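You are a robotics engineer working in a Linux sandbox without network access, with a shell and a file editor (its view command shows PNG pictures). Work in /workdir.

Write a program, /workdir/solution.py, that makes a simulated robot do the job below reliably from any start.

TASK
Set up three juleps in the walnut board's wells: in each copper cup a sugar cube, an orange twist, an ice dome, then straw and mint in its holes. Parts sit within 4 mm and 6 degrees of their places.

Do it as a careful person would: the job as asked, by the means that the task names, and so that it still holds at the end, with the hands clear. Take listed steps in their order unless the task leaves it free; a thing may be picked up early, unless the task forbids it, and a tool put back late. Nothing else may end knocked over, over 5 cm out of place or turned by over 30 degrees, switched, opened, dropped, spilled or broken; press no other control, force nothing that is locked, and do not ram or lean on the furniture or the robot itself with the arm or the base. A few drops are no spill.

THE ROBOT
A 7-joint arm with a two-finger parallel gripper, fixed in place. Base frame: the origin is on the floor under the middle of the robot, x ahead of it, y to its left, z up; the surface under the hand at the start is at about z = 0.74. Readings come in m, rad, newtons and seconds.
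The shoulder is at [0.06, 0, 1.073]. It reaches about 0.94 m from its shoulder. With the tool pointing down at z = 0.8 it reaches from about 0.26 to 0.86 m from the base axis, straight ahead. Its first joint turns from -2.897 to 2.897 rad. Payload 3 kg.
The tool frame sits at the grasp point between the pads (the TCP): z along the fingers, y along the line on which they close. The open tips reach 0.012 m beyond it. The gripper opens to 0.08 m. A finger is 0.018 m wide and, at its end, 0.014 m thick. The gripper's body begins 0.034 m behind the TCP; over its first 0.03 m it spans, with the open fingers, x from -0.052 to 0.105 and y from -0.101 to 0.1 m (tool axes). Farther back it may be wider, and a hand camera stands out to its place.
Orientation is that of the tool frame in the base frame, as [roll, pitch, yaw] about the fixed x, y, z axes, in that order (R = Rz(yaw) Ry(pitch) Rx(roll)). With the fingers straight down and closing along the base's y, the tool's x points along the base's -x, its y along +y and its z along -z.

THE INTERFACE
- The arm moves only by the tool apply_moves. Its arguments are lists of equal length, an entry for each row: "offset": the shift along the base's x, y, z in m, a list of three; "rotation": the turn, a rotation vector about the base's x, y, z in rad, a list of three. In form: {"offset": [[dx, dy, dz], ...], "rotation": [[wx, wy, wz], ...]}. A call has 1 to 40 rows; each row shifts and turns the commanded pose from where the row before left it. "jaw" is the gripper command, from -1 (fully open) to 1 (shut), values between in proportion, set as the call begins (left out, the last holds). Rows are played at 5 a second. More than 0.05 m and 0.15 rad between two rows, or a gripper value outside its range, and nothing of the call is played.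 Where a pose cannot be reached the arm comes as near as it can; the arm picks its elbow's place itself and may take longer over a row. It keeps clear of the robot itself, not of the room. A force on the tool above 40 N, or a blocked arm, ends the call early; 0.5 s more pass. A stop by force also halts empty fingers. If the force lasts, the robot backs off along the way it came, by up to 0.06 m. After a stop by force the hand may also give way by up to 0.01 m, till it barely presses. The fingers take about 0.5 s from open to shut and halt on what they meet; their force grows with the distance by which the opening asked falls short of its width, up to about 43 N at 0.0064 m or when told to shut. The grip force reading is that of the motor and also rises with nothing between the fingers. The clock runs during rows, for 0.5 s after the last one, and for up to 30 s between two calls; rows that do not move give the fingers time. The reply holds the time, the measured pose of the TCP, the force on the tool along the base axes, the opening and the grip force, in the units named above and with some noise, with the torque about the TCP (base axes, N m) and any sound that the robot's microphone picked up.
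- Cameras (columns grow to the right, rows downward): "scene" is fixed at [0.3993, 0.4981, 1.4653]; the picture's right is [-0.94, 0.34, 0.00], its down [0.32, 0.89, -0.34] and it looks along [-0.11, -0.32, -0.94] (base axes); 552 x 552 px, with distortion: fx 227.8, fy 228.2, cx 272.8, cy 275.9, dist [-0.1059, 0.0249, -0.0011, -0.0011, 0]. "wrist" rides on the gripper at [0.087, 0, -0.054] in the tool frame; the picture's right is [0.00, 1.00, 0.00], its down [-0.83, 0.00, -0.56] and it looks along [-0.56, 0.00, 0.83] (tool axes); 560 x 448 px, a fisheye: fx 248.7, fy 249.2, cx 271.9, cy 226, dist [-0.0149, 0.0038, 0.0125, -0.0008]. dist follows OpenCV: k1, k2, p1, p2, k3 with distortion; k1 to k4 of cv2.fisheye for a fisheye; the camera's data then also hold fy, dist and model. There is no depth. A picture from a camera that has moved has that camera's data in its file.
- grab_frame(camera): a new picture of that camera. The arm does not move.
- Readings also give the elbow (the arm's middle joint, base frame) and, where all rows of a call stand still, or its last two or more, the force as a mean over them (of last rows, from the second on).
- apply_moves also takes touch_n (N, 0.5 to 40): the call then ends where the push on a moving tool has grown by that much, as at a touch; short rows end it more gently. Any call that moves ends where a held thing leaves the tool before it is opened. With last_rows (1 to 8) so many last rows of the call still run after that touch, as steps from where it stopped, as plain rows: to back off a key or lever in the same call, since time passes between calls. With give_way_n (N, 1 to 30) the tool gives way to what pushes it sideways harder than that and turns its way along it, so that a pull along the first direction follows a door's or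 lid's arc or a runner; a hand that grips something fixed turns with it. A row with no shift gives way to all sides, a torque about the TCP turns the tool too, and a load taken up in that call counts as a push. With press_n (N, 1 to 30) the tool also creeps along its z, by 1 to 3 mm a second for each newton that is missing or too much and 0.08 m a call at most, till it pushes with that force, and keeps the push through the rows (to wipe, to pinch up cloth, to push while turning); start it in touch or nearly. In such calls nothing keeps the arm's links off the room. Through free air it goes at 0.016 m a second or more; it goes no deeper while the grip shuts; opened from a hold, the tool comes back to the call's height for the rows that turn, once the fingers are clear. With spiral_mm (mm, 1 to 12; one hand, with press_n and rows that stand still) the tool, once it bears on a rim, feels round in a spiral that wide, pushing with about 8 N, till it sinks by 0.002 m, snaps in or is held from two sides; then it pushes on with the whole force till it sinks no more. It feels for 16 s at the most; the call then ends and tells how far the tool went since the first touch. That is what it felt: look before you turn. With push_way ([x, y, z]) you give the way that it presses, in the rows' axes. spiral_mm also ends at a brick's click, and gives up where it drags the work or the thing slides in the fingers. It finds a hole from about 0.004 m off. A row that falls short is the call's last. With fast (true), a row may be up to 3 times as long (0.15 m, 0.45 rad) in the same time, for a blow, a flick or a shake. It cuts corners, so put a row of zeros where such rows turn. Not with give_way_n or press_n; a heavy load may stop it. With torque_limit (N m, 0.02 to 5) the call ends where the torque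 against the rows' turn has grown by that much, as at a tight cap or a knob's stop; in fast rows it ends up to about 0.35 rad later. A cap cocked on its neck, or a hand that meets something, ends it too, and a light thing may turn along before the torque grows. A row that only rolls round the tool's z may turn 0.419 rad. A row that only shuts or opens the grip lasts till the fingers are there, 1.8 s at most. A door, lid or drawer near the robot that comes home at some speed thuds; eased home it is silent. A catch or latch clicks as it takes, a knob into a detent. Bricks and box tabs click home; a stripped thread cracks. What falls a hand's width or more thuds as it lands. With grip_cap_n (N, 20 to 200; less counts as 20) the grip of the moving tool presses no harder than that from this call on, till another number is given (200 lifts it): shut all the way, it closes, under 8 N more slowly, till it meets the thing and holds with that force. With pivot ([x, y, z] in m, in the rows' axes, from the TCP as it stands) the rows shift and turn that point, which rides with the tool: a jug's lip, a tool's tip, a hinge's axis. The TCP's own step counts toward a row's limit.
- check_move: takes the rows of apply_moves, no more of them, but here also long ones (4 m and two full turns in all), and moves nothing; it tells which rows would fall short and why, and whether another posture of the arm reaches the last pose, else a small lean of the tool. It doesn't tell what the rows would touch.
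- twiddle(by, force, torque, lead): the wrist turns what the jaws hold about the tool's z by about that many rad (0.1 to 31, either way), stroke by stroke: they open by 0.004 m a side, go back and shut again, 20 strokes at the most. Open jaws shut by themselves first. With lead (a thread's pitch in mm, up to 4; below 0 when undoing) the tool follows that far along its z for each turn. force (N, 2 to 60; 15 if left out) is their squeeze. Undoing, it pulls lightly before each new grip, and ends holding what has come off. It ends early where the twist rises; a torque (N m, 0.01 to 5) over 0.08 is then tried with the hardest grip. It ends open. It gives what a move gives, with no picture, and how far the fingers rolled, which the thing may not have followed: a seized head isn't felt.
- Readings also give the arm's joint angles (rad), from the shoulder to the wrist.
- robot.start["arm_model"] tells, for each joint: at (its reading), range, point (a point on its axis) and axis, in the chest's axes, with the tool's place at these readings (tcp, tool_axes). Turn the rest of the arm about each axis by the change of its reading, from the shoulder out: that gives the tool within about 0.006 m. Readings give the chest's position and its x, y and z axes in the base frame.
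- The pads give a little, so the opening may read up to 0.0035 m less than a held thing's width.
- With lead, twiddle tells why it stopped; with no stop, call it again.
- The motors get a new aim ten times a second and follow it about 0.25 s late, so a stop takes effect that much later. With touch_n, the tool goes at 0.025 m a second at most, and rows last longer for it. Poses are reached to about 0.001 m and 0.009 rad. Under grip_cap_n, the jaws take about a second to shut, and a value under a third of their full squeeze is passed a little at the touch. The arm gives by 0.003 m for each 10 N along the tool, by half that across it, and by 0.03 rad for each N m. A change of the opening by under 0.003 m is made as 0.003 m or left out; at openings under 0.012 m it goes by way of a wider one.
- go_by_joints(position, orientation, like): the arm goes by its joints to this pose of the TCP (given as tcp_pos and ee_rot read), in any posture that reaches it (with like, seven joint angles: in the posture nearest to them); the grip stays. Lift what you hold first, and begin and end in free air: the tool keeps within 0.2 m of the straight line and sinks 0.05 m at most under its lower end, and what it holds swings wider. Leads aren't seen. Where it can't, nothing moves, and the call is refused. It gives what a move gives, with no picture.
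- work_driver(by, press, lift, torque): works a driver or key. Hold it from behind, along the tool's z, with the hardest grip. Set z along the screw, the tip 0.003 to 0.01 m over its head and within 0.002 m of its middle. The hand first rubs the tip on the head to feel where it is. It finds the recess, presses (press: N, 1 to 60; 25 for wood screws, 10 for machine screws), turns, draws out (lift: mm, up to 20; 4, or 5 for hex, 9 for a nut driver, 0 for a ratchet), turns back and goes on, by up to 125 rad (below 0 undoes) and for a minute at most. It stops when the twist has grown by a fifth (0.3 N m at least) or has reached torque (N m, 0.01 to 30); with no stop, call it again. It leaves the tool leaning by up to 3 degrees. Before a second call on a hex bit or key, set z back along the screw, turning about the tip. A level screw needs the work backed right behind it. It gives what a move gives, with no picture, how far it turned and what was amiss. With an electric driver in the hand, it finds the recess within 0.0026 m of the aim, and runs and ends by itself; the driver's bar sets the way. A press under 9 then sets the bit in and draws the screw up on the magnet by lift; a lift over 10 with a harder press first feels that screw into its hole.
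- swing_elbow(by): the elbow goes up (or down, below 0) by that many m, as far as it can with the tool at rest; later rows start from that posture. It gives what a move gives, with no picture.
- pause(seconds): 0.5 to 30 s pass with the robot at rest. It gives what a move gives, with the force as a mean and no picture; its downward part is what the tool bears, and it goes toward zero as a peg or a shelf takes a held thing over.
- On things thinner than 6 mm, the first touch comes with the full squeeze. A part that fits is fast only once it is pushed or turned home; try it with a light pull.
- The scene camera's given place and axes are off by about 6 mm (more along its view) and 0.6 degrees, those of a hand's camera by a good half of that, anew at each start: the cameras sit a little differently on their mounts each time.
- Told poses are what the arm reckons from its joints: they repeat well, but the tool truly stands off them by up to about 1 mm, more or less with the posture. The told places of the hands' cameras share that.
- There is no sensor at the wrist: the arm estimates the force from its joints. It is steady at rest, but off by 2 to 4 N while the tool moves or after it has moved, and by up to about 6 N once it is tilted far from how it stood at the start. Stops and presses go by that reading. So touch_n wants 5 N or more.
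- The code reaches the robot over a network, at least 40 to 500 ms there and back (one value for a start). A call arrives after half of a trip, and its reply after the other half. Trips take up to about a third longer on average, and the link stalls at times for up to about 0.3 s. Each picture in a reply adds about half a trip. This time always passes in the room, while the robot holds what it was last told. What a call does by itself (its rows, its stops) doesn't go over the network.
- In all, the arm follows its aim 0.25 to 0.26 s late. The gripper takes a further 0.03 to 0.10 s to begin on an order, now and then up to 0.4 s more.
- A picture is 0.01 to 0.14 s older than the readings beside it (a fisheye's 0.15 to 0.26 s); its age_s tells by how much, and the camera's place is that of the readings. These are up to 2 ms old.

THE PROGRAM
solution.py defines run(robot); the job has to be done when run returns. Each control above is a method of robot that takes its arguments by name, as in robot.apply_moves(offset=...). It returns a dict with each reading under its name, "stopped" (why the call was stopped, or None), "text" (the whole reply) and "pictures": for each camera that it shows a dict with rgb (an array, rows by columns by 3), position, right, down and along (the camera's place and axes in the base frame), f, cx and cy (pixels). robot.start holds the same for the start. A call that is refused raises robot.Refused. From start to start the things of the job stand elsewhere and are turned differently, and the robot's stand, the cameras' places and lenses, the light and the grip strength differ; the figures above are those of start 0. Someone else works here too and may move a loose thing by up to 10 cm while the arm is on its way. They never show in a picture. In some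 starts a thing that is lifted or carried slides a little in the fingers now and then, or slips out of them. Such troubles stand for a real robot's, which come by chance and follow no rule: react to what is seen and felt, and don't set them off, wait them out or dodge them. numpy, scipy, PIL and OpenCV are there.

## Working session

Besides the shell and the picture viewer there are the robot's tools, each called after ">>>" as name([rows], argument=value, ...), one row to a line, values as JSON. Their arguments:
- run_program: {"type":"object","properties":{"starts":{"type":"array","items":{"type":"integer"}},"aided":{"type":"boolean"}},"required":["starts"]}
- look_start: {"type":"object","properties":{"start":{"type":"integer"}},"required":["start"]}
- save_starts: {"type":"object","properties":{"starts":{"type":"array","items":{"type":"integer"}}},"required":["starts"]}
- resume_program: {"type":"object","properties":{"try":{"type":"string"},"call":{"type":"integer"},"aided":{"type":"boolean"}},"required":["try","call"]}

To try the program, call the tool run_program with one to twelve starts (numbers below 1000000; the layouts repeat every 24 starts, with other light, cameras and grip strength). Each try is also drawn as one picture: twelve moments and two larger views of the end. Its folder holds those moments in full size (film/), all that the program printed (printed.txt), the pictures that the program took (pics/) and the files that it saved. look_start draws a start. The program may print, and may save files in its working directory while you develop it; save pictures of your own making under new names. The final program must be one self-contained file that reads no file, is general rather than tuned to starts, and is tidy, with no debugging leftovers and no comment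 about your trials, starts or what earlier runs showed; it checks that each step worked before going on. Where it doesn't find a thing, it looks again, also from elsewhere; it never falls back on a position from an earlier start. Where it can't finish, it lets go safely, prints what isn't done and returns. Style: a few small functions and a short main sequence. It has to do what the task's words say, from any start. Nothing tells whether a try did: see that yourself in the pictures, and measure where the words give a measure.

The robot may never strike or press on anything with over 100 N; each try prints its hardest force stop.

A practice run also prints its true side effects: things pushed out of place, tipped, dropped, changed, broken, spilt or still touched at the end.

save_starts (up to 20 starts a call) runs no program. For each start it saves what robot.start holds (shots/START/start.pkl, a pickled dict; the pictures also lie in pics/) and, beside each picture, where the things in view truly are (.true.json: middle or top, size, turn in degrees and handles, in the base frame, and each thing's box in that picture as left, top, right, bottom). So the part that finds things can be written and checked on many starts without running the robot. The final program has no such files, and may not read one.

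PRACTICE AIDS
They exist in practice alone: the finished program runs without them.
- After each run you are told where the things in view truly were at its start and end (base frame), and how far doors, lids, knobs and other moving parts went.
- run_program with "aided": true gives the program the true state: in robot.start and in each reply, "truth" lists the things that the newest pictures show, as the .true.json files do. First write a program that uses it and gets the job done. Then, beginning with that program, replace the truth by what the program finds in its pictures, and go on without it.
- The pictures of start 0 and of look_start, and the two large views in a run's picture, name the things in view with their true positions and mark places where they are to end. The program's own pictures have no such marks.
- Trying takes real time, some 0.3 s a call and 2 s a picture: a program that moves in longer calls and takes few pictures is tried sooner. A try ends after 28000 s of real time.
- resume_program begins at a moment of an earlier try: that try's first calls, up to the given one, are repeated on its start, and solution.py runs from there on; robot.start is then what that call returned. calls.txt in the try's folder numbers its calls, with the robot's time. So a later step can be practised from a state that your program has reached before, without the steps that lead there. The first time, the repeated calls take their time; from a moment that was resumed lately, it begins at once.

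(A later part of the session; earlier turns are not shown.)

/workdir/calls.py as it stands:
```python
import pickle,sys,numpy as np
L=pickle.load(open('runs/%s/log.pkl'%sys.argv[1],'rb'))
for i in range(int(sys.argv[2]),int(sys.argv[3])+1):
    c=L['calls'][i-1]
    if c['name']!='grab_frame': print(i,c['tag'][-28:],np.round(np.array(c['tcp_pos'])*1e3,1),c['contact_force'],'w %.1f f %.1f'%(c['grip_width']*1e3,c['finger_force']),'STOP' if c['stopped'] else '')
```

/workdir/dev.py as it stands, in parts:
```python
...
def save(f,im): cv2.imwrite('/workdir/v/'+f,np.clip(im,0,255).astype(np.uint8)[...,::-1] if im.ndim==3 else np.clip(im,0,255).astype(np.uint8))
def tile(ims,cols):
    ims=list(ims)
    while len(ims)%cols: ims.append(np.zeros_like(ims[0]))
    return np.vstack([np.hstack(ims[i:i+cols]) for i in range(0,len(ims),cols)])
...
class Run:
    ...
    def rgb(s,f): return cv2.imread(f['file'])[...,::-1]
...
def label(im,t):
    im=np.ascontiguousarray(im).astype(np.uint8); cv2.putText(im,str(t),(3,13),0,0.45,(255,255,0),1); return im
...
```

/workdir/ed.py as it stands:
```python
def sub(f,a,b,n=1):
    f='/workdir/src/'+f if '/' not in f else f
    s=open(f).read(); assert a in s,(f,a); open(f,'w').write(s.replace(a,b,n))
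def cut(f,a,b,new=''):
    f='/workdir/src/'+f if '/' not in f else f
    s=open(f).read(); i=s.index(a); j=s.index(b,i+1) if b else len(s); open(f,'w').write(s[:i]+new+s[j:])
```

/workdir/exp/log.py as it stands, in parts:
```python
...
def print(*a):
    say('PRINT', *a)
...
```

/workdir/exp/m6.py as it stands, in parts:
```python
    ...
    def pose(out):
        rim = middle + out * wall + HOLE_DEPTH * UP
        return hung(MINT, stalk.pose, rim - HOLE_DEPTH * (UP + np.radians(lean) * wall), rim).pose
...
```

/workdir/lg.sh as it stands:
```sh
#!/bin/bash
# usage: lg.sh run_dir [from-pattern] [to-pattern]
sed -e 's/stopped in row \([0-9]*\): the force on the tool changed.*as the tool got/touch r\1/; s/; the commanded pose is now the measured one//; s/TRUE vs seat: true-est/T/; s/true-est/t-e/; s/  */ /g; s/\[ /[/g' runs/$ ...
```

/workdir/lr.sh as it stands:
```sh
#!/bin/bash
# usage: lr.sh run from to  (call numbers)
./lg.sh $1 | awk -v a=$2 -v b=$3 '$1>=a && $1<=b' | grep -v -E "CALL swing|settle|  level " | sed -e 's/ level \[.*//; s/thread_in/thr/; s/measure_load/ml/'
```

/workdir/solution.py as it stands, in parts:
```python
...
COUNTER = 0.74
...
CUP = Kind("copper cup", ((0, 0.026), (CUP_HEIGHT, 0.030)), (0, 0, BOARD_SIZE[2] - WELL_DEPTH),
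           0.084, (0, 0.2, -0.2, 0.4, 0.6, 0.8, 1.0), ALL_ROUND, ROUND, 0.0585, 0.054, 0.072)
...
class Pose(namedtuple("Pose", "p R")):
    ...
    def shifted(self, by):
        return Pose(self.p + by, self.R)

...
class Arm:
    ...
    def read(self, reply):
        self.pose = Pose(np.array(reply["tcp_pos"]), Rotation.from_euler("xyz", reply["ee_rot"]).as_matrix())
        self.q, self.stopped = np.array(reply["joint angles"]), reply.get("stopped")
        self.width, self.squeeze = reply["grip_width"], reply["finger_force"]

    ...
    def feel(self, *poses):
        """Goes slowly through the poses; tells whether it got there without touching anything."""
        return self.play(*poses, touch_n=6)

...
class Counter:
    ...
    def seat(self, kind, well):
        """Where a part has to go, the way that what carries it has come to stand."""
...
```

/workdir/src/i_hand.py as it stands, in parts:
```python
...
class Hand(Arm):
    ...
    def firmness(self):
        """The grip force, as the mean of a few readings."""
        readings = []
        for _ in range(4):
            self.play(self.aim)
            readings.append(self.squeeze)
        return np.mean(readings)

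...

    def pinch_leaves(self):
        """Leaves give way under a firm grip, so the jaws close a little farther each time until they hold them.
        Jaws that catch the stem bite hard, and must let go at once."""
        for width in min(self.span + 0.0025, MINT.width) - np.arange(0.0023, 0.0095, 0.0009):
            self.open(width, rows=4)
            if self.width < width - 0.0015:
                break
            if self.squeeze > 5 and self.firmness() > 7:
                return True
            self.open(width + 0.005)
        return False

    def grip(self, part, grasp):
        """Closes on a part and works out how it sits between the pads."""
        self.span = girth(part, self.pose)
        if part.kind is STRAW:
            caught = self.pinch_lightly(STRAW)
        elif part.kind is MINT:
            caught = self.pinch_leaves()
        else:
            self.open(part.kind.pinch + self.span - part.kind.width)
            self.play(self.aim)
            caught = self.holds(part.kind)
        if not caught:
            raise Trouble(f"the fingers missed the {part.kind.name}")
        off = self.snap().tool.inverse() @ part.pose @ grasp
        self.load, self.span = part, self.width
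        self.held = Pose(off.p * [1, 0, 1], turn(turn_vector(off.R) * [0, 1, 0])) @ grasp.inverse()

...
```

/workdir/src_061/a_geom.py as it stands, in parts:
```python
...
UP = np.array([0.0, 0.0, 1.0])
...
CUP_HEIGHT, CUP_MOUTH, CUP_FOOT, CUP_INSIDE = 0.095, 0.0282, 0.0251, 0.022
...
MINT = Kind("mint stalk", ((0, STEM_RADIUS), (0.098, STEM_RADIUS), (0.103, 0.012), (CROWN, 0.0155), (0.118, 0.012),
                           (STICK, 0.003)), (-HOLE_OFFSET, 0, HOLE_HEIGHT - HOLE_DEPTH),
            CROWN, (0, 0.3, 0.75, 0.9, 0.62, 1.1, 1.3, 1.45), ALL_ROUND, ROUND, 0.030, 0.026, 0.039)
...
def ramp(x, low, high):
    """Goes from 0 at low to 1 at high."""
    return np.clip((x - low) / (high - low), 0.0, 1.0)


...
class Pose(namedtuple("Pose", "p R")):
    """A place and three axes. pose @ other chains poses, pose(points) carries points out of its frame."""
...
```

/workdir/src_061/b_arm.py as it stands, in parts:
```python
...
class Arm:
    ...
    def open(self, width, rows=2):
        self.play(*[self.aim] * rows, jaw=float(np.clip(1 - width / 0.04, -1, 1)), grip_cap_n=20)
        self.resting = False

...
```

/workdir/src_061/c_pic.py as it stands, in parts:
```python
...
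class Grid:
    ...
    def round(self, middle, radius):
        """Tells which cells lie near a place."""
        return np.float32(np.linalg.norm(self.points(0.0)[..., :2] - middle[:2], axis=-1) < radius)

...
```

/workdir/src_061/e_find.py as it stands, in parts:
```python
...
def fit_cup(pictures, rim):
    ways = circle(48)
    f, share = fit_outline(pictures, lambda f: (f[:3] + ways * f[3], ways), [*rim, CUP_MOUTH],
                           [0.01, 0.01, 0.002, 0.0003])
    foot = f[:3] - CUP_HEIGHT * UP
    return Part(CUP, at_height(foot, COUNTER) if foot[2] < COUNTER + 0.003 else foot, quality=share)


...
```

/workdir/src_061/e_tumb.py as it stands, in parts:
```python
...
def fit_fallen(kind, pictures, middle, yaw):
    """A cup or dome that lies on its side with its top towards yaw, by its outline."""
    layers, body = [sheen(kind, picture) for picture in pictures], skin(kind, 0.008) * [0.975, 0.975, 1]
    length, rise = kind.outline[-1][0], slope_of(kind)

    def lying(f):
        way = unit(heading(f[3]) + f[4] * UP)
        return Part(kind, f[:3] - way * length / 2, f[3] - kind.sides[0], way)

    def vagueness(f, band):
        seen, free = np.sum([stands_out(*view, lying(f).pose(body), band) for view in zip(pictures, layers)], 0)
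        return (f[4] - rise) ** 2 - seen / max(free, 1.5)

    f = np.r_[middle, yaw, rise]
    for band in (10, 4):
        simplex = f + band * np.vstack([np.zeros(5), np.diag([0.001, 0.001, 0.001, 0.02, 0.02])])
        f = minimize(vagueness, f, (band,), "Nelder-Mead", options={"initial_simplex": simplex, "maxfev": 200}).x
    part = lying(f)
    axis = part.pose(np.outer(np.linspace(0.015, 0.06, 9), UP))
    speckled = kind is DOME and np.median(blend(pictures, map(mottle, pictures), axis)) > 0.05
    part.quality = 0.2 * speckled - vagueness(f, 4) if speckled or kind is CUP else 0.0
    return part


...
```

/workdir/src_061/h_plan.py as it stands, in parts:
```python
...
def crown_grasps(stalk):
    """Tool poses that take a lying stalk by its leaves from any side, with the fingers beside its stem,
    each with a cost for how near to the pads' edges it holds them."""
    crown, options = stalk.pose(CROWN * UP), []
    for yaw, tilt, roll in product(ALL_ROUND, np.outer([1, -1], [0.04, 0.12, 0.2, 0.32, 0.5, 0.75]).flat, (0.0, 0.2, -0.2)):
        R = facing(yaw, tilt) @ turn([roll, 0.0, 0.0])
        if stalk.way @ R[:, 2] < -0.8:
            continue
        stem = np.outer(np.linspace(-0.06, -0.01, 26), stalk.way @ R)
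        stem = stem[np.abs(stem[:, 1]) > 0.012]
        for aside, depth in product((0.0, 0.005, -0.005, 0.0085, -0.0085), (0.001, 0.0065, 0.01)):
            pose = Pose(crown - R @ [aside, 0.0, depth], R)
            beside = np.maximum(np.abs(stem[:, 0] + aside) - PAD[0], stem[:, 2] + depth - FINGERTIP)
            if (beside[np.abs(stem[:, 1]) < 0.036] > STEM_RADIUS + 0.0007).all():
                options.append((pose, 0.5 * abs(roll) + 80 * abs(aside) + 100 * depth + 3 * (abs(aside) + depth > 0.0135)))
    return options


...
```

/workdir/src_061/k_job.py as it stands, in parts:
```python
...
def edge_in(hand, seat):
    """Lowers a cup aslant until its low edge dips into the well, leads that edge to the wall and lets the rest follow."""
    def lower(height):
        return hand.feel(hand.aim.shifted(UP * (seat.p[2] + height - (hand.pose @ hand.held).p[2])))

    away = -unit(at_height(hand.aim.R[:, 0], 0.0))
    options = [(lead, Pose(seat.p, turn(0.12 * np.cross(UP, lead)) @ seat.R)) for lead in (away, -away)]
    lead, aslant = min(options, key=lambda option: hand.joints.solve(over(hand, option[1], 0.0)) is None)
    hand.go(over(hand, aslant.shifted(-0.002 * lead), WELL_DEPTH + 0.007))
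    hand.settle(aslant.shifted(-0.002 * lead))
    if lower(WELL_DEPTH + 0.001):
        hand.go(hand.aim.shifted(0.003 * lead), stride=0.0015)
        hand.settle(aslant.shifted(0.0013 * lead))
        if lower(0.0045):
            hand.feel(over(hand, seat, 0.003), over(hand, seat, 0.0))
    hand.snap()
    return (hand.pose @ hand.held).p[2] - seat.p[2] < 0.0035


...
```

```bash
cd /workdir && python3 - <<'E'
from ed import *
cut('src/i_hand.py','    def pinch_leaves(self):','    def grip(self, part, grasp):','''    def pinch_leaves(self):
        """Leaves give way under a firm grip, so the jaws close a little farther each time until they hold them.
        They may bite as they meet a crown aslant: there they don't open between the steps, and let go at a bite."""
        aslant = self.span < MINT.width - 0.0006
        shortfalls = np.arange(-0.0037, 0.009, 0.0031) if aslant else np.arange(0.0023, 0.0095, 0.0009)
        for width in min(self.span + 0.0025, MINT.width) - shortfalls:
            self.open(width, rows=3 if aslant else 4)
            if self.width < width - 0.0015:
                break
            if self.squeeze > 5 and self.firmness() > 7:
                return True
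            if not aslant:
                self.open(width + 0.005)
        return False

''')
sub('src/h_plan.py','''    each with a cost for how near to the pads' edges it holds them."""''','''    each with a cost for how near to the pads' edges it holds them, and for holding them aslant."""''')
sub('src/h_plan.py','''        for aside, depth in product((0.0, 0.005''','''        slant = 0.5 * abs(roll) + 1.5 * ramp(abs(stalk.way @ R[:, 1]), 0.28, 0.45)
        for aside, depth in product((0.0, 0.005''')
sub('src/h_plan.py','(pose, 0.5 * abs(roll) + 80 * abs(aside)','(pose, slant + 80 * abs(aside)')
E
grep -n "def pinch_leaves" -A 20 src/i_hand.py | head -22; ./lg.sh 059_start146 | awk '/FIT copper cup 0/{p=1} /FIT sugar/{p=0} p' | cut -c1-150 | head -70
```

```text
194:    def pinch_leaves(self):
195-        """Leaves give way under a firm grip, so the jaws close a little farther each time until they hold them.
196-        They may bite as they meet a crown aslant: there they don't open between the steps, and let go at a bite."""
197-        aslant = self.span < MINT.width - 0.0006
198-        shortfalls = np.arange(-0.0037, 0.009, 0.0031) if aslant else np.arange(0.0023, 0.0095, 0.0009)
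199-        for width in min(self.span + 0.0025, MINT.width) - shortfalls:
200-            self.open(width, rows=3 if aslant else 4)
201-            if self.width < width - 0.0015:
202-                break
203-            if self.squeeze > 5 and self.firmness() > 7:
204-                return True
205-            if not aslant:
206-                self.open(width + 0.005)
207-        return False
208-
209-    def grip(self, part, grasp):
210-        """Closes on a part and works out how it sits between the pads."""
211-        self.span = girth(part, self.pose)
212-        if part.kind is STRAW:
213-            caught = self.pinch_lightly(STRAW)
214-        elif part.kind is MINT:
172  FIT copper cup 0
172  plan [433. 812.5 787.5] 1.3 tilt 0.60
182  close t-e [0.2 -0.5 -0.5] yaw 4 tilt 0
185  CALL swing_elbow time_s: 273.2 tcp_pos: [0.4212, 0.7915, 0.8605] ee_rot: [-3.14, 0.602, -2.093] contact_force: [0.6,
196  held fetch off [0.6 -0.3 -0.1] tilt 0/0 yaw 4 w 58.2 f 20.5 level [-1.5 -1.6]
199  held set_cup/measure_load off [0.1 0.7 -0.7] tilt 0/0 yaw 3 w 58.2 f 20.2 level [-2.5 7.1]
199  fit_cup q 1.00 moved [0.4 0.6 -0.3] t-e [0.4 0.2 0.5] yaw 3 tilt 0
203  held set_cup off [0.3 -0.1 0.5] tilt 1/0 yaw 3 w 58.2 f 20.3 level [-4.1 0.5]
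203  well [-0.1 -0.5]
209  settle [0. 0.1]
215  settle [0.4 0.2]
216  STOP set_cup/edge_in touch r1 [1.8, 1.3, -0.4] [0.2178, 0.5294, 0.8467]
218  held set_cup/edge_in off [0.3 0.4 -0.3] tilt 6/7 yaw 2 w 58.0 f 19.2 level [119.9 4.5]
218  CAUGHT
221  held set_cup/measure_load off [0. 0. -0.9] tilt 0/0 yaw 2 w 58.0 f 19.4 level [1.9 -2. ]
221  fit_cup q 1.00 moved [0.4 0. -0.3] t-e [-0. 0.3 0.7] yaw 2 tilt 0
225  held set_cup off [-0.4 0.5 0.1] tilt 1/0 yaw 3 w 58.0 f 19.1 level [-0.1 -5.3]
225  well [0.2 -0.4]
237  settle [-0.3 0. ]
241  settle [-0.3 -0. ]
242  STOP set_cup/edge_in touch r1 [0.2, 1.6, 1.5] [0.2185, 0.5295, 0.8462]
244  held set_cup/edge_in off [0. 0.6 -0.7] tilt 6/7 yaw 2 w 57.9 f 18.5 level [118.9 -0.5]
244  CAUGHT
247  held set_cup/measure_load off [-0.4 0.4 -1. ] tilt 0/0 yaw 2 w 57.9 f 19.3 level [-1.1 -5.3]
247  fit_cup q 1.00 moved [0.6 0.5 -0.5] t-e [0.2 -0.1 1.1] yaw 2 tilt 0
251  held set_cup off [-0.3 0.4 -1.4] tilt 1/1 yaw 2 w 57.9 f 18.0 level [-0.7 -10.7]
251  well [-0.1 -0.3]
253  settle [0. 0.4]
256  settle [0.1 -0.3]
257  STOP set_cup/edge_in touch r1 [0.4, 1.1, 0.0] [0.2169, 0.5295, 0.8463]
259  held set_cup/edge_in off [0.1 -0. -0.6] tilt 6/7 yaw 2 w 57.9 f 19.0 level [116.3 -4.8]
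259  CAUGHT
260  PRINT trouble: a cup catches on the edge of its well
263  CALL swing_elbow time_s: 365.0 tcp_pos: [0.4311, 0.8108, 0.8683] ee_rot: [-3.129, 0.623, -2.086] contact_force: [1.5,
280  board t-e [-0.4 0.1 11. ] yaw -0 tilt 0
280  plan [432.2 812.5 788.2] 1.3 tilt 0.60
287  close t-e [-0.6 -0.6 -0.5] yaw 2 tilt 0
290  CALL swing_elbow time_s: 413.3 tcp_pos: [0.4199, 0.7911, 0.86] ee_rot: [3.141, 0.6, -2.096] contact_force: [1.2, 0.7,
301  held fetch off [0.8 0. -0.2] tilt 0/0 yaw 2 w 58.0 f 20.3 level [-1.4 1.4]
306  held set_cup/measure_load off [0.8 0.1 0.2] tilt 0/0 yaw 2 w 58.0 f 20.6 level [0.9 3. ]
306  fit_cup q 1.00 moved [1.3 0. -0.9] t-e [0.1 -0.2 -0.6] yaw 2 tilt 0
310  held set_cup off [0.5 0.4 -0.1] tilt 1/0 yaw 2 w 58.0 f 19.9 level [0.3 2.9]
310  well [0.4 -0.2]
313  settle [-0.3 0.3]
318  settle [0.2 0.2]
319  STOP set_cup/edge_in touch r1 [1.0, 0.9, 2.1] [0.2177, 0.5305, 0.8469]
321  held set_cup/edge_in off [0.2 0.1 -0.1] tilt 6/7 yaw 2 w 57.9 f 20.2 level [117.3 -4.8]
321  CAUGHT
324  held set_cup/measure_load off [0.6 0.3 -0.8] tilt 1/0 yaw 2 w 57.9 f 20.5 level [5.3 2.9]
324  fit_cup q 1.00 moved [0.7 -0.3 -0.5] t-e [0.4 0.5 0.3] yaw 2 tilt 1
328  held set_cup off [-0.2 0.2 -0.4] tilt 1/0 yaw 1 w 57.9 f 20.7 level [8. 2.3]
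328  well [0. -0.5]
334  settle [-0.2 -0.5]
339  settle [0.3 -0.1]
340  STOP set_cup/edge_in touch r1 [0.9, 1.5, -0.2] [0.218, 0.53, 0.8465]
342  held set_cup/edge_in off [0.5 0.2 -0.7] tilt 6/7 yaw 1 w 57.9 f 20.4 level [118. 4.3]
342  CAUGHT
345  held set_cup/measure_load off [0.2 -0.3 -0.3] tilt 1/0 yaw 2 w 57.9 f 20.2 level [0.9 -0.9]
345  fit_cup q 1.00 moved [0.4 -0.1 -0.3] t-e [-0.3 0.1 0.2] yaw 2 tilt 1
349  held set_cup off [-0.1 0.4 -0.7] tilt 1/0 yaw 2 w 57.9 f 19.5 level [2.4 -7.4]
349  well [0.3 -0.2]
352  settle [0.3 0.1]
354  settle [-0.2 -0.3]
355  STOP set_cup/edge_in touch r1 [0.9, 1.8, -1.9] [0.2171, 0.5309, 0.846]
357  held set_cup/edge_in off [-0.6 -0.1 -0.7] tilt 6/7 yaw 1 w 57.9 f 20.3 level [119.4 -0.8]
357  CAUGHT
358  PRINT trouble: a cup catches on the edge of its well
361  CALL swing_elbow time_s: 499.4 tcp_pos: [0.4301, 0.8104, 0.8677] ee_rot: [3.133, 0.632, -2.096] contact_force: [0.5,
380  board t-e [-0.4 0.1 11. ] yaw -0 tilt 0
380  plan [430.8 812.5 787.9] 1.2 tilt 0.60
```

```bash
cd /workdir && cat > t185.py <<'E'
from dev import *
def sag(pic,pose):
    seen=[fit_cup([pic],pose((CUP_HEIGHT-s)*UP)) for s in (0,0.005,0.01,0.015,0.02)]
    return [(round((pose.p-c.foot)[2]*1e3,1),round(c.quality,2)) for c in seen]
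for name in ['043_start101','059_start152','059_start146','059_start150','059_start153']:
    r=Run(name)
    for f in r.F:
        if f['load']=='copper cup' and f['tag'] in('fetch','set_cup/measure_load'):
            pic=r.pic(f); pose=pic.tool@Pose(*f['held']); T=[t for t in f['truth'] if 'cup' in t['name']]
            t=min(T,key=lambda t:np.linalg.norm(t['centre']-pose(0.0475*UP))); print(name,f['call'],f['tag'],'%.1f'%((pose(0.0475*UP)-t['centre'])[2]*1e3),sag(pic,pose))
E
python3 t185.py 2>&1 | sed 's/np.float64//g' | cut -c1-170
```

```text
043_start101 163 fetch 9.3 [((0.7), (0.98)), ((3.7), (0.58)), ((9.8), (0.33)), ((14.7), (0.41)), ((20.3), (0.26))]
043_start101 214 fetch 9.0 [((0.0), 0.0), ((2.3), (0.93)), ((10.2), (0.69)), ((14.3), (0.24)), ((19.6), (0.24))]
043_start101 261 fetch 9.2 [((0.0), 0.0), ((1.6), (0.99)), ((9.0), (0.36)), ((15.1), (0.38)), ((20.0), (0.22))]
043_start101 307 fetch 9.0 [((0.0), 0.0), ((3.8), (0.84)), ((9.4), (0.5)), ((14.9), (0.46)), ((19.5), (0.36))]
043_start101 347 fetch 8.7 [((0.0), 0.0), ((3.5), (0.83)), ((10.0), (0.46)), ((14.7), (0.38)), ((19.9), (0.29))]
043_start101 400 fetch 8.4 [((-1.1), (0.98)), ((2.2), (0.91)), ((9.4), (0.49)), ((14.7), (0.38)), ((19.7), (0.26))]
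043_start101 445 fetch 8.9 [((0.0), 0.0), ((3.8), (0.77)), ((10.0), (0.34)), ((14.9), (0.34)), ((20.0), (0.35))]
043_start101 494 fetch 8.7 [((-0.9), (0.98)), ((2.0), (0.92)), ((9.8), (0.54)), ((14.8), (0.26)), ((20.0), (0.3))]
043_start101 543 fetch 10.5 [((0.0), 0.0), ((1.5), (1.0)), ((9.4), (0.66)), ((14.5), (0.35)), ((20.2), (0.25))]
043_start101 576 fetch 9.3 [((0.0), 0.0), ((2.4), (0.93)), ((9.5), (0.32)), ((14.8), (0.34)), ((20.1), (0.3))]
043_start101 626 fetch 7.9 [((0.0), 0.0), ((4.4), (0.63)), ((9.5), (0.36)), ((14.3), (0.29)), ((20.0), (0.24))]
043_start101 661 fetch 8.1 [((0.0), 0.0), ((4.7), (0.59)), ((10.0), (0.42)), ((14.4), (0.32)), ((19.8), (0.24))]
043_start101 719 fetch 8.5 [((0.0), 0.0), ((3.3), (0.83)), ((9.5), (0.56)), ((14.5), (0.45)), ((19.3), (0.24))]
043_start101 774 fetch 7.6 [((0.0), 0.0), ((4.2), (0.86)), ((9.5), (0.49)), ((14.7), (0.26)), ((19.7), (0.28))]
043_start101 820 fetch 9.1 [((0.0), 0.0), ((3.8), (0.86)), ((10.2), (0.56)), ((14.7), (0.36)), ((20.1), (0.35))]
043_start101 996 fetch 9.5 [((0.0), 0.0), ((3.0), (0.9)), ((9.8), (0.29)), ((14.3), (0.34)), ((19.4), (0.26))]
043_start101 1027 fetch 8.8 [((0.0), 0.0), ((2.3), (0.91)), ((9.7), (0.36)), ((14.9), (0.28)), ((19.7), (0.4))]
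043_start101 1075 fetch 8.5 [((-1.0), (0.96)), ((4.0), (0.83)), ((9.0), (0.37)), ((14.5), (0.43)), ((19.9), (0.35))]
043_start101 1129 fetch 9.7 [((0.0), 0.0), ((2.6), (0.9)), ((9.5), (0.36)), ((14.8), (0.42)), ((19.4), (0.33))]
043_start101 1183 fetch 8.3 [((-0.5), (1.0)), ((3.5), (0.82)), ((9.5), (0.27)), ((14.3), (0.36)), ((19.2), (0.37))]
043_start101 1228 fetch 8.9 [((0.0), 0.0), ((2.0), (0.98)), ((10.2), (0.24)), ((14.4), (0.29)), ((20.0), (0.18))]
043_start101 1274 fetch 9.4 [((0.0), 0.0), ((2.9), (0.88)), ((9.9), (0.51)), ((14.9), (0.32)), ((19.8), (0.27))]
043_start101 1309 fetch 8.3 [((0.0), 0.0), ((2.8), (0.87)), ((10.4), (0.32)), ((14.6), (0.34)), ((20.1), (0.3))]
059_start152 99 fetch 0.2 [((-1.3), (1.0)), ((4.7), (0.62)), ((9.3), (0.27)), ((14.8), (0.43)), ((19.9), (0.26))]
059_start152 101 set_cup/measure_load -0.2 [((-1.3), (1.0)), ((4.2), (0.56)), ((9.7), (0.41)), ((14.6), (0.22)), ((20.1), (0.29))]
059_start152 149 fetch 20.8 [((0.0), 0.0), ((4.7), (0.34)), ((10.9), (0.82)), ((18.6), (0.9)), ((20.0), (0.91))]
059_start152 151 set_cup/measure_load 20.6 [((-0.1), (0.26)), ((4.9), (0.37)), ((10.9), (0.78)), ((18.4), (0.9)), ((19.3), (0.92))]
059_start152 278 fetch -0.7 [((-1.5), (0.92)), ((4.5), (0.87)), ((9.2), (0.46)), ((14.6), (0.28)), ((19.5), (0.29))]
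059_start152 280 set_cup/measure_load -0.1 [((0.0), 0.0), ((4.6), (0.84)), ((9.5), (0.36)), ((14.6), (0.31)), ((19.5), (0.23))]
059_start146 99 fetch -0.0 [((-1.4), (1.0)), ((4.8), (0.65)), ((9.5), (0.29)), ((14.7), (0.32)), ((18.9), (0.36))]
059_start146 101 set_cup/measure_load 0.4 [((-1.5), (1.0)), ((4.3), (0.78)), ((9.5), (0.34)), ((14.8), (0.27)), ((20.1), (0.22))]
059_start146 147 fetch -0.1 [((-1.8), (0.95)), ((4.6), (0.78)), ((10.1), (0.5)), ((15.0), (0.51)), ((19.3), (0.36))]
059_start146 150 set_cup/measure_load -0.4 [((-2.1), (0.99)), ((4.2), (0.69)), ((9.7), (0.25)), ((14.5), (0.3)), ((19.3), (0.22))]
059_start146 196 fetch 0.2 [((0.0), 0.0), ((5.0), 0.0), ((10.0), 0.0), ((15.0), (0.14)), ((19.6), (0.23))]
059_start146 199 set_cup/measure_load -0.5 [((0.0), 0.0), ((5.0), 0.0), ((10.0), 0.0), ((14.9), (0.22)), ((19.7), (0.17))]
059_start146 221 set_cup/measure_load -0.7 [((0.0), 0.0), ((5.0), 0.0), ((10.0), 0.0), ((15.0), (0.11)), ((20.0), (0.25))]
059_start146 247 set_cup/measure_load -1.1 [((0.0), 0.0), ((5.0), 0.0), ((10.0), 0.0), ((14.8), (0.13)), ((20.1), (0.14))]
059_start146 301 fetch 0.3 [((0.0), 0.0), ((5.0), 0.0), ((10.0), 0.0), ((15.0), (0.25)), ((19.2), (0.32))]
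059_start146 306 set_cup/measure_load 0.6 [((0.0), 0.0), ((5.0), 0.0), ((10.0), 0.0), ((15.0), (0.16)), ((19.8), (0.14))]
059_start146 324 set_cup/measure_load -0.3 [((0.0), 0.0), ((5.0), 0.0), ((10.0), 0.0), ((15.0), (0.13)), ((19.7), (0.14))]
059_start146 345 set_cup/measure_load -0.2 [((0.0), 0.0), ((5.0), 0.0), ((10.0), 0.0), ((14.9), (0.23)), ((20.0), (0.19))]
059_start146 402 fetch 0.6 [((0.0), 0.0), ((5.0), 0.0), ((10.0), 0.0), ((14.6), (0.19)), ((19.4), (0.22))]
059_start146 407 set_cup/measure_load 0.1 [((0.0), 0.0), ((5.0), 0.0), ((10.0), 0.0), ((14.8), (0.28)), ((19.9), (0.11))]
059_start150 126 fetch -0.4 [((0.2), (0.51)), ((4.7), (0.33)), ((9.2), (0.34)), ((15.2), (0.31)), ((18.9), (0.28))]
059_start150 129 set_cup/measure_load -0.2 [((-0.0), (0.72)), ((4.1), (0.37)), ((9.7), (0.27)), ((15.2), (0.35)), ((20.1), (0.3))]
059_start150 174 fetch 0.0 [((0.0), 0.0), ((4.3), (0.63)), ((9.9), (0.51)), ((14.3), (0.52)), ((19.5), (0.4))]
059_start150 178 set_cup/measure_load 0.0 [((0.0), 0.0), ((5.3), (0.86)), ((9.3), (0.44)), ((14.8), (0.55)), ((18.9), (0.54))]
059_start150 218 fetch -0.3 [((0.3), (1.0)), ((5.0), (0.6)), ((10.7), (0.35)), ((14.9), (0.39)), ((19.9), (0.48))]
059_start150 221 set_cup/measure_load -0.6 [((0.1), (0.94)), ((5.6), (0.42)), ((9.5), (0.39)), ((14.4), (0.44)), ((18.7), (0.23))]
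059_start153 96 fetch -0.0 [((0.0), 0.0), ((4.3), (0.85)), ((9.6), (0.24)), ((14.4), (0.36)), ((20.0), (0.16))]
059_start153 98 set_cup/measure_load 0.3 [((-1.3), (1.0)), ((3.6), (0.86)), ((9.5), (0.54)), ((14.6), (0.44)), ((20.3), (0.35))]
059_start153 150 fetch 0.3 [((-1.1), (0.81)), ((3.4), (0.7)), ((9.8), (0.25)), ((14.9), (0.43)), ((19.7), (0.46))]
059_start153 152 set_cup/measure_load 0.2 [((-1.5), (1.0)), ((4.5), (0.83)), ((9.2), (0.2)), ((14.2), (0.23)), ((18.6), (0.36))]
059_start153 223 fetch 0.2 [((0.8), (0.77)), ((4.4), (0.3)), ((9.5), (0.27)), ((13.9), (0.26)), ((19.9), (0.24))]
059_start153 266 fetch -0.2 [((0.7), (0.48)), ((4.8), (0.26)), ((10.1), (0.18)), ((15.1), (0.19)), ((19.5), (0.33))]
059_start153 270 set_cup/measure_load -0.1 [((0.6), (0.49)), ((4.3), (0.1)), ((9.9), (0.12)), ((14.8), (0.24)), ((19.4), (0.14))]
```

```bash
cd /workdir && python3 calls.py 059_start146 203 219 | cut -c1-200; echo; python3 calls.py 059_start146 408 430 | cut -c1-200; ./lr.sh 059_start146 380 440 | cut -c1-150; cat > t186.py <<'E'
from dev import *
r=Run('059_start146')
F=[f for f in r.F if f['call'] in (203,218,244,411,412,413,414,415,416,417,418,419,420,421,422,423,424,425,426,427,428,429,430)]
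save('a.png',tile([label(r.rgb(f),'%d %s %s'%(f['call'],f['tag'],(f['p']*1e3).round())) for f in F[:6]],3))
E
python3 t186.py
```

```text
204 set_cup/edge_in [216.7 531.  855.6] [1.3, 0.0, -1.1] w 58.2 f 20.3 
205 set_cup/edge_in/settle [217.7 532.2 855.5] [0.3, -0.3, -1.9] w 58.2 f 20.8 
206 set_cup/edge_in/settle [217.6 532.2 855.6] [0.3, 0.0, -1.8] w 58.2 f 20.0 
207 set_cup/edge_in/settle [219.5 534.  856.4] [0.9, -0.1, -2.2] w 58.2 f 19.9 
208 set_cup/edge_in/settle [219.1 532.5 855.8] [3.2, 1.2, -1.9] w 58.2 f 20.4 
209 set_cup/edge_in/settle [218.1 532.2 856.7] [3.6, 1.4, -1.5] w 58.2 f 20.4 
210 set_cup/edge_in [217.9 532.3 849.6] [1.7, -0.2, -1.1] w 58.2 f 20.3 
211 set_cup/edge_in [218.7 529.3 850. ] [1.9, 0.1, -1.8] w 58.2 f 20.2 
212 set_cup/edge_in/settle [217.6 529.  849.6] [1.7, -0.3, -1.8] w 58.2 f 20.1 
213 set_cup/edge_in/settle [217.6 529.  849.6] [1.7, -0.3, -1.6] w 58.2 f 20.3 
214 set_cup/edge_in/settle [218.8 529.2 849.3] [1.0, 0.2, -1.3] w 58.2 f 20.0 
215 set_cup/edge_in/settle [217.7 528.8 850. ] [1.3, -0.1, -2.0] w 58.2 f 19.7 
216 set_cup/edge_in [217.8 529.4 846.7] [1.8, 1.3, -0.4] w 58.0 f 19.5 STOP
217 set_cup/edge_in/frame [217.8 529.4 846.7] [1.7, 1.4, -0.6] w 58.0 f 19.2 
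219 set_cup [218.  529.  871.4] [0.6, 0.5, -2.0] w 58.0 f 19.4 

408 set_cup [218.2 541.1 867.8] [1.3, 2.9, -3.3] w 57.9 f 20.4 
409 set_cup [218.  541.3 857.4] [0.5, 0.7, -1.4] w 57.9 f 20.3 
410 set_cup/frame [218.1 541.1 857.2] [0.6, 0.7, -1.6] w 57.9 f 21.2 
412 set_cup/edge_in [218. 533. 856.] [-0.2, -0.1, -1.2] w 57.9 f 20.3 
413 set_cup/edge_in/settle [218.4 534.2 855.7] [1.7, 1.3, -1.9] w 57.9 f 20.2 
414 set_cup/edge_in/settle [217.3 532.6 856.3] [0.1, 1.0, -2.4] w 57.9 f 20.7 
415 set_cup/edge_in/settle [218.4 532.7 856. ] [0.1, 1.1, -2.3] w 57.9 f 20.5 
416 set_cup/edge_in/settle [218.3 533.8 855.7] [0.2, 1.4, -1.3] w 57.9 f 20.3 
417 set_cup/edge_in/settle [218.4 533.8 855.9] [0.2, 1.4, -1.3] w 57.9 f 20.6 
418 set_cup/edge_in/settle [217.6 532.6 856.7] [2.5, 1.8, -2.3] w 57.9 f 20.2 
419 set_cup/edge_in/settle [217.4 533.1 856.2] [1.6, 0.2, -1.8] w 57.9 f 20.4 
420 set_cup/edge_in [217.7 532.6 849.5] [0.5, 1.9, 0.6] w 57.9 f 20.0 
421 set_cup/edge_in [218.  530.6 849.4] [2.3, 1.7, -1.7] w 57.9 f 20.1 
422 set_cup/edge_in/settle [218.5 530.  850.2] [1.8, 2.2, -1.5] w 57.9 f 20.4 
423 set_cup/edge_in/settle [217.4 529.8 849.9] [3.0, 3.4, -0.9] w 57.9 f 20.3 
424 set_cup/edge_in/settle [217.5 529.4 849.9] [1.9, 4.4, -0.7] w 57.9 f 20.5 
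425 set_cup/edge_in [217.7 529.2 843. ] [0.7, 0.8, 1.6] w 57.9 f 20.7 
426 set_cup/edge_in [218.1 541.  839.5] [0.9, -0.4, -0.5] w 57.9 f 20.2 
427 set_cup/edge_in/frame [218.1 540.9 839.3] [0.9, -0.5, -0.8] w 57.9 f 20.6 
429  [218.1 540.9 839.3] [1.0, -0.4, 0.3] w 71.8 f 0.1 
430  [217.6 563.6 871.9] [1.4, 0.2, 1.0] w 71.8 f 0.1 
380  board t-e [-0.4 0.1 11. ] yaw -0 tilt 0
380  plan [430.8 812.5 787.9] 1.2 tilt 0.60
387  close t-e [-0. -0.2 -0.5] yaw 2 tilt 0
402  held fetch off [0.2 -0.2 0.6] tilt 0/0 yaw 1 w 57.9 f 20.7
407  held set_cup/ml off [0.3 0.1 -0.1] tilt 0/0 yaw 1 w 57.9 f 20.5
407  fit_cup q 1.00 moved [1.1 -0. -0.7] t-e [0. -0.2 -0.1] yaw 1 tilt 0
411  held set_cup off [-0.7 0.8 -0.1] tilt 1/0 yaw 2 w 57.9 f 21.2
411  well [0.2 -0.3]
428  held set_cup/edge_in off [0.3 -0.1 -0.7] tilt 0/0 yaw 2 w 57.9 f 20.6
437  inspect copper cup 0 T [-0.2 0.9 -0.5] yaw 2 tilt 0 | seen foot [-0.6 1.2 0.8] mid [-0.6 1.2 0.8] yaw -0.0 tilt 0.0 q 0.99
437  FIT sugar cube 2
437  plan [484.2 402.7 751. ] 2.5 tilt 0.00
437  plan [520.9 432.1 750.9] 2.6 tilt 0.00
437  plan [557.5 461.6 751. ] 2.5 tilt 0.00
```

View /workdir/v/a.png

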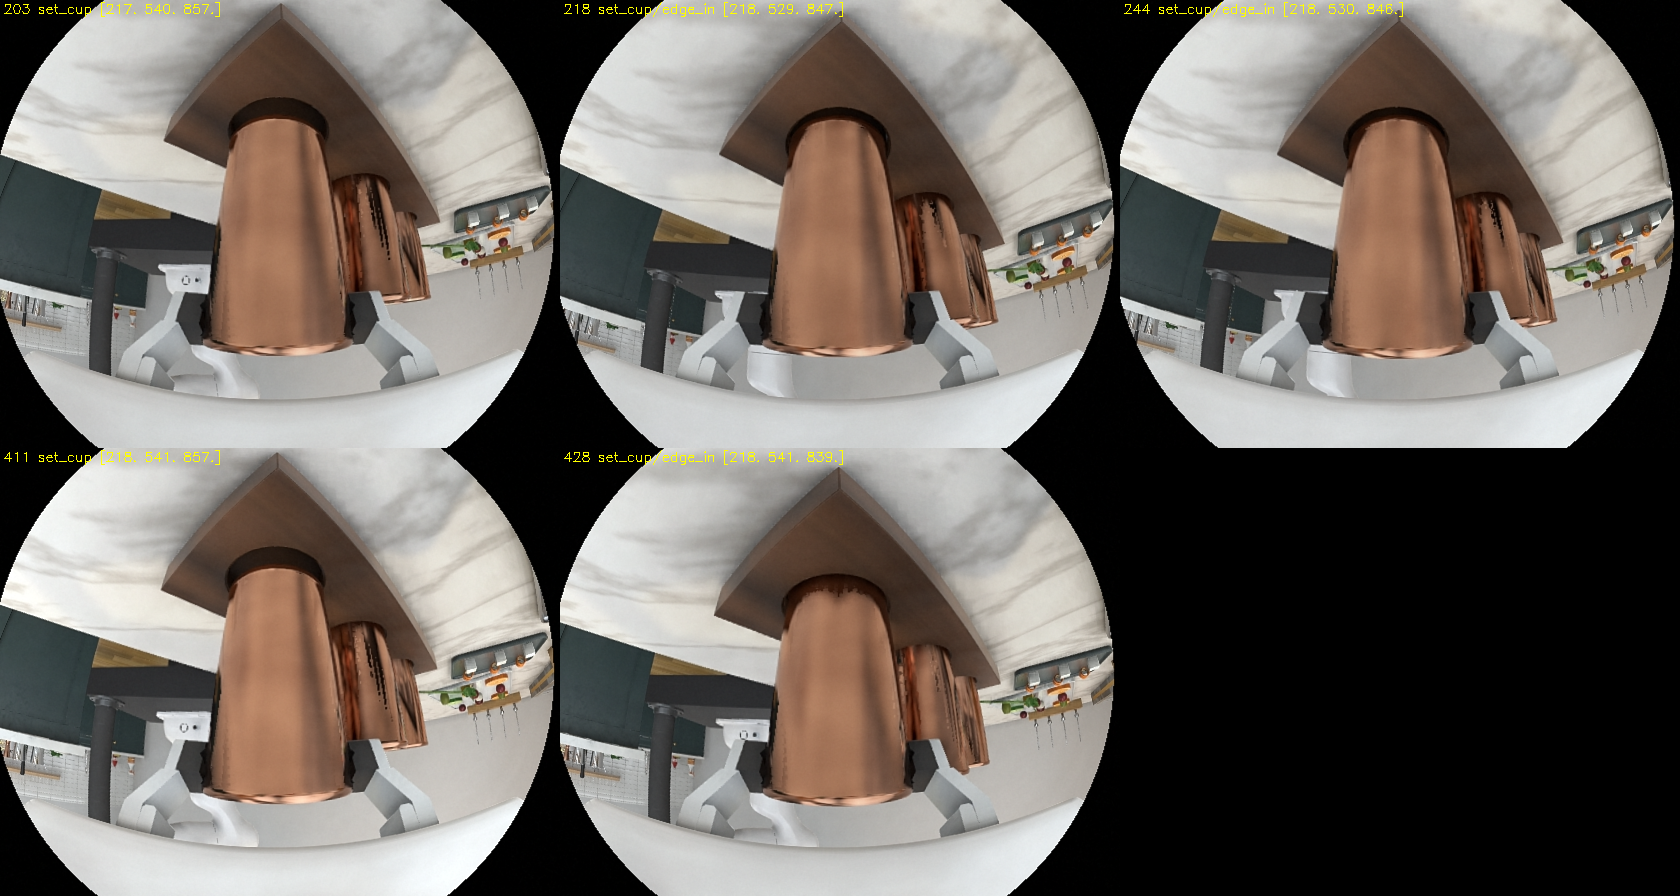

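```bash
cd /workdir && python3 - <<'E'
from ed import *
sub('src/k_job.py','''    def lower(height):
        return hand.feel(hand.aim.shifted(UP * (seat.p[2] + height - (hand.pose @ hand.held).p[2])))
''','''    def lower(height, back=0.0):
        return hand.feel(hand.aim.shifted(UP * (seat.p[2] + height - (hand.pose @ hand.held).p[2]) - back * lead))
''')
sub('src/k_job.py','''        if lower(0.0045):
''','''        if any(lower(0.0045, back) for back in (0.0007, 0.001)):  # its flank may bear on the wall
''')
sub('src/e_tumb.py','''    part.quality = 0.2 * speckled - vagueness(f, 4) if speckled or kind is CUP else 0.0
''','''    on_walnut = kind is CUP and f[2] > COUNTER + 0.042
    part.quality = 0.2 * (speckled or on_walnut) - vagueness(f, 4) if speckled or kind is CUP else 0.0
''')
E
./mk.sh exp/log.py && python3 -c "import ast;ast.parse(open('solution.py').read())"; cat src/f_stick.py | sed -n 1,230p
```

```text
# ------------------------------------------------------------------ finding straws and stalks

def leaf(picture):
    return ramp(np.minimum(-1.5 * picture.red - 0.6 * picture.blue, -0.9 * picture.blue + 0.05), 0.08, 0.32)


def soot(picture):
    return ramp(picture.light, -0.5, -1.15) * ramp(picture.red, 0.3, 0.15)


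def thin(layer):
    """What is left of a layer without its broad patches."""
    return cv2.morphologyEx(layer, cv2.MORPH_TOPHAT, cv2.getStructuringElement(cv2.MORPH_ELLIPSE, (19, 19)))


def agreed_points(pictures, layers, middle, reach):
    """Points in the room on which the marked pixels of several pictures agree."""
    rng, cloud, levels = np.random.default_rng(0), [], COUNTER + np.arange(0.001, 0.14, 0.002)
    wide = [cv2.dilate(layer, np.ones((2, 2))) for layer in layers]
    for picture, layer in zip(pictures, layers):
        smooth = cv2.GaussianBlur(layer, (0, 0), 1.5)
        crest = (smooth >= cv2.dilate(smooth, np.ones((1, 3)))) | (smooth >= cv2.dilate(smooth, np.ones((3, 1))))
        pixels = np.argwhere(crest & (layer > 0.5) & (picture.free > 0))[:, ::-1]
        if len(pixels):
            ground = picture.on_level(pixels, COUNTER + 0.03)
            pixels = pixels[np.maximum(np.abs(ground - middle)[:, :2].max(1) - reach,
                                       np.linalg.norm(ground - picture.place, axis=1) - 0.5) < 0.03]
        if len(pixels):
            pixels = rng.permutation(pixels)[:700]
            rays = picture.rays(pixels)[:, None]
            points = picture.place + rays * (levels[:, None] - picture.place[2]) / rays[..., 2:]
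            others = [k for k, other in enumerate(pictures) if other is not picture]
            support = blend([pictures[k] for k in others], [wide[k] for k in others], points)
            cloud.append(points[np.arange(len(points)), support.argmax(1)][support.max(1) > 0.45])
    return np.vstack(cloud + [np.zeros((0, 3))])


def straight_runs(cloud, most=8):
    """Stretches of a stick's length that a cloud covers well, as their middle and direction."""
    rng, runs, cloud = np.random.default_rng(0), [], thinned(cloud, 0.002)
    while len(cloud) > 10 and len(runs) < most:
        best = (0, None)
        for a in cloud[rng.integers(len(cloud), size=150)]:
            near = cloud[np.linalg.norm(cloud - a, axis=1) < 0.1] - a
            ways = unit(rng.permutation(near[np.linalg.norm(near, axis=1) > 0.03])[:30])
            along = ways @ near.T
            close = (near ** 2).sum(1) - along ** 2 < 0.0025 ** 2
            for k in np.argsort(-close.sum(1))[:6]:
                covered = len(np.unique(np.round(along[k, close[k]] / 0.004)))
                if covered > best[0]:
                    best = (covered, near[close[k]] + a)
        if best[0] < 9:
            break
        middle = best[1].mean(0)
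        way = np.linalg.svd(best[1] - middle, full_matrices=False)[2][0]
        runs.append((middle, way))
        along = (cloud - middle) @ way
        cloud = cloud[(np.linalg.norm(cloud - middle - np.outer(along, way), axis=1) > 0.007) | (abs(along) > 0.1)]
    return runs


def fit_line(pictures, layers, start, end, radius):
    """Fits a stretch of a stick to the stripes that it makes in the pictures; tells the share that was met."""
    share = 0.0
    for reach in (0.005, 0.003):
        way, steps = unit(end - start), np.linspace(0, 1, 24)[:, None]
        points, span, marks = start + steps * (end - start), np.arange(-40, 41) * (reach + 2 * radius) / 40, []
        stripe = np.where(np.abs(span) < radius, 1.0, -1.0)[np.abs(span) < 2 * radius]
        for picture, layer in zip(pictures, layers):
            across = unit(np.cross(way, points - picture.place))
            pixels, weight = picture.view_of(points[:, None] + span[:, None] * across[:, None])
            slant = np.linalg.norm(np.cross(way, unit(points - picture.place)), axis=1)
            match = ndimage.correlate1d(picture.at(layer, pixels), 2 * stripe / len(stripe), mode="nearest")
            match[:, np.abs(span) > reach] = -1.0
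            crest = np.maximum(match - 0.7 * match.max(1, keepdims=True), 0.0) + 1e-9
            spot = points + across * (crest @ span / crest.sum(1))[:, None]
            normal = unit(np.cross(way, spot - picture.place))
            marks.append(np.c_[steps, normal, (normal * spot).sum(1), weight.min(1) * slant ** 2, match.max(1)])
        marks = np.vstack(marks)
        step, normal, level = marks[:, :1], marks[:, 1:4], marks[:, 4]
        weight, clear = marks[:, 5] / (marks[:, 5].max() + 1e-9), ramp(marks[:, 6], 0.15, 0.45)
        rows = np.c_[(1 - step) * normal, step * normal]
        ends = prior = np.r_[start, end]
        for _ in range(8):
            gap = (rows @ ends - level) / 0.0006
            trust = weight * clear / (1 + gap ** 2)
            ends = prior + np.linalg.solve((rows.T * trust) @ rows + 0.01 * np.eye(6), (rows.T * trust) @ (level - rows @ prior))
        start, end = ends[:3], ends[3:]
        share = (weight * clear * (np.abs(gap) < 2)).sum() / (weight.sum() + 1e-9)
    return start, end, share


def line_end(pictures, layers, guess, way, reach):
    """Where a stripe that runs along way stops, near the guess, and how sharply."""
    span = np.arange(-reach, reach, 0.0004)
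    profile = blend(pictures, layers, guess + np.outer(span, way))
    drop = -ndimage.gaussian_filter1d(profile, 5.0, order=1, mode="nearest")
    return guess + span[drop.argmax()] * way, drop.max() * 12.5


def fit_mint(pictures, middle, way):
    """The stalk whose stem runs through middle."""
    layers, span = [leaf(p) for p in pictures], np.arange(-0.11, 0.11, 0.002)
    line = middle + np.outer(span, way)
    green = [ramp(-1.5 * p.red - 0.6 * p.blue, 0.12, 0.3) for p in pictures]
    bulk = ndimage.gaussian_filter1d(blend(pictures, green, line[:, None] + ring_round(way, 0.007)).mean(1), 2.5)
    core, options = blend(pictures, layers, line), []
    for side in (1, -1):
        behind = side * (span[:, None] - span)
        stem = (behind > 0.015) & (behind < CROWN)
        score = np.minimum(bulk, 0.6) + 0.2 * bulk + (stem * (core - bulk)).sum(1) / 47
        options.append((score.max(), side, score.argmax()))
    _, side, at = max(options)
    low, high, share = fit_line(pictures, layers, line[at] - 0.1 * side * way, line[at] - 0.022 * side * way, STEM_RADIUS)
    way = unit(high - low)
    foot, sharp = line_end(pictures, layers, low - 0.011 * way, -way, 0.008)
    if sharp < 0.3:
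        foot = low + (0.1 - CROWN) * way
    grounded = min(foot[2], (foot + CROWN * way)[2] - 0.012) < COUNTER + 0.03
    return Part(MINT, foot, bearing(way), way, quality=share * (bulk[at] > 0.3) * grounded)


def find_mint(pictures, middle, reach):
    cloud = agreed_points(pictures, [thin(leaf(p)) for p in pictures], middle, reach + 0.06)
    return sure([fit_mint(pictures, *run) for run in straight_runs(cloud)], 0.42)


def fit_straw(pictures, middle, way):
    """The straw that runs through middle, measured from its upper end."""
    layers, way = [soot(p) for p in pictures], way * np.sign(way[2] + 1e-9)
    low, high, _ = fit_line(pictures, layers, middle - 0.025 * way, middle + 0.025 * way, STRAW_RADIUS)
    way = unit(high - low)
    line = (low + high) / 2 + np.outer(np.arange(-0.02, 0.11, 0.002), way)
    stripe = blend(pictures, layers, line) - blend(pictures, layers, line[:, None] + ring_round(way, 0.009)).mean(1)
    top = line[np.argmax(np.cumsum(stripe - 0.25))]
    low, high, share = fit_line(pictures, layers, top - 0.08 * way, top - 0.008 * way, STRAW_RADIUS)
    way = unit(high - low)
    top, _ = line_end(pictures, layers, high + 0.008 * way, way, 0.012)
    foot = top - STICK * way
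    if way[2] > 0.95 and abs(foot[2] - COUNTER - 0.012) < 0.014:
        return Part(STRAW, foot + (COUNTER + 0.006 - foot[2]) * way, way=way, quality=share)
    return Part(STRAW, foot, way=way, quality=0.0)


def find_straws(pictures, middle, reach):
    cloud = agreed_points(pictures, [thin(soot(p)) for p in pictures], middle, reach)
    return sure([fit_straw(pictures, *run) for run in straight_runs(cloud[cloud[:, 2] > COUNTER + 0.04], 12)], 0.6)


def stain(kind, picture):
    return leaf(picture) if kind is MINT else soot(picture)


def fit_planted(kind, pictures, seat):
    """The straw or stalk that stands in a dome's hole."""
    layers = [stain(kind, picture) for picture in pictures]
    rises = np.linspace(0.006, 0.034 if kind is MINT else 0.062, 8)[:, None]
    trials = np.stack(np.meshgrid(*[np.linspace(-1, 1, count) for count in (7, 7, 1, 13, 13, 1)]), -1).reshape(-1, 1, 6)
    lines = seat + HOLE_DEPTH * UP + trials[..., :3] * [0.0045, 0.0045, 0] + rises * (UP + trials[..., 3:] * [0.16, 0.16, 0])
    line = lines[blend(pictures, [cv2.GaussianBlur(layer, (0, 0), 2) for layer in layers], lines).mean(1).argmax()]
    low, high, share = fit_line(pictures, layers, line[0], line[-1], kind.outline[0][1])
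    way = unit(high - low)
    return Part(kind, low + way * (seat[2] - low[2]) / way[2], way=way, quality=share)


def straw_end(picture, guess, way, reach):
    """How far beyond the guess a straw that runs along way ends, and how sharply that end stands out."""
    span = np.linspace(-reach, reach, 61)
    pixels = picture.pixels(guess + np.outer([-0.001, 0, 0.001], picture.tool.R[:, 1])[:, None] + np.outer(span, way))
    gray = picture.at(picture.gray, pixels).mean(0, keepdims=True)
    return steepest(gray, span)[0][0], steepest(np.log(gray + 0.05), span)[1][0]


def slide_of(picture, pose):
    """How far a straw that was held at this pose has slid up between the fingers, as far as its upper end shows."""
    top, way = pose(STICK * UP), pose.R[:, 2]
    sight = top - picture.place
    top = top - STRAW_RADIUS * np.sign(sight @ way) * unit(sight - way * (sight @ way))
    slide, sharp = straw_end(picture, top, way, 0.012)
    row = top + (slide - 0.002) * way + np.outer([-0.006, 0, 0.006], picture.tool.R[:, 1])
    left, middle, right = picture.at(picture.gray, picture.pixels(row))
    return slide if sharp > 750 and (slide < 0.003 or min(left, right) > 1.4 * middle) else 0.0


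def fit_held(picture, kind, pose):
    """The straw or stalk that hangs from the fingers about at this pose, measured by its free end."""
    layers, radius = [stain(kind, picture)], kind.outline[0][1]
    length = pose.inverse()(picture.tool.p)[2]
    low, high, share = fit_line([picture], layers, pose(0.008 * UP), pose((length - 0.03) * UP), radius)
    way = unit(high - low)
    end, sharp = line_end([picture], layers, low - 0.008 * way, -way, 0.025)
    if kind is STRAW:
        end = end - way * straw_end(picture, end, -way, 0.02)[0]
    lens = picture.place + radius * unit(np.cross(way, np.cross(end - picture.place, way)))
    top, ray = high + 0.03 * way - lens, unit(end - picture.place)
    foot = lens + ray * (ray @ top + np.sqrt(max((ray @ top) ** 2 - top @ top + length ** 2, 0.0)))
    return hung(kind, pose, foot, lens + top, share * (sharp > 0.3))


def still_shows(picture, part):
    """Tells whether a picture from just over a part shows it where it is thought to be."""
    kind = part.kind
    if kind in (STRAW, MINT):
        line = part.pose(np.outer(np.linspace(0.06, 0.115, 12), UP))
        return blend([picture], [cv2.dilate(stain(kind, picture), np.ones((7, 7)))], line).mean() > 0.5
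    if part.fallen:
        return True
    seen, least = {CUP: lambda: (fit_cup([picture], part.pose(CUP_HEIGHT * UP)), 0.55),
                   DOME: lambda: (fit_dome([picture], part.pose(HOLE_HEIGHT * UP), part.yaw), 0.6),
                   CUBE: lambda: (fit_cube([picture], part.pose(CUBE_SIDE * UP)), 0.6),
                   TWIST: lambda: (fit_twist([picture], part.pose(TWIST_TOP * UP)), 0.35)}[kind]()
    return seen.quality > least and apart(seen.foot, part.foot) < 0.004


FINDERS = {BOARD.name: find_boards, CUP.name: find_cups, CUBE.name: find_cubes, TWIST.name: find_twists,
           DOME.name: find_domes, STRAW.name: find_straws, MINT.name: find_mint}


def find(kind, pictures, middle, reach, **where):
    """The things of a kind that the pictures show within reach of a place, the best seen first."""
    return [part for part in FINDERS[kind.name](pictures, middle, reach, **where) if apart(part.middle, middle) < reach]
```

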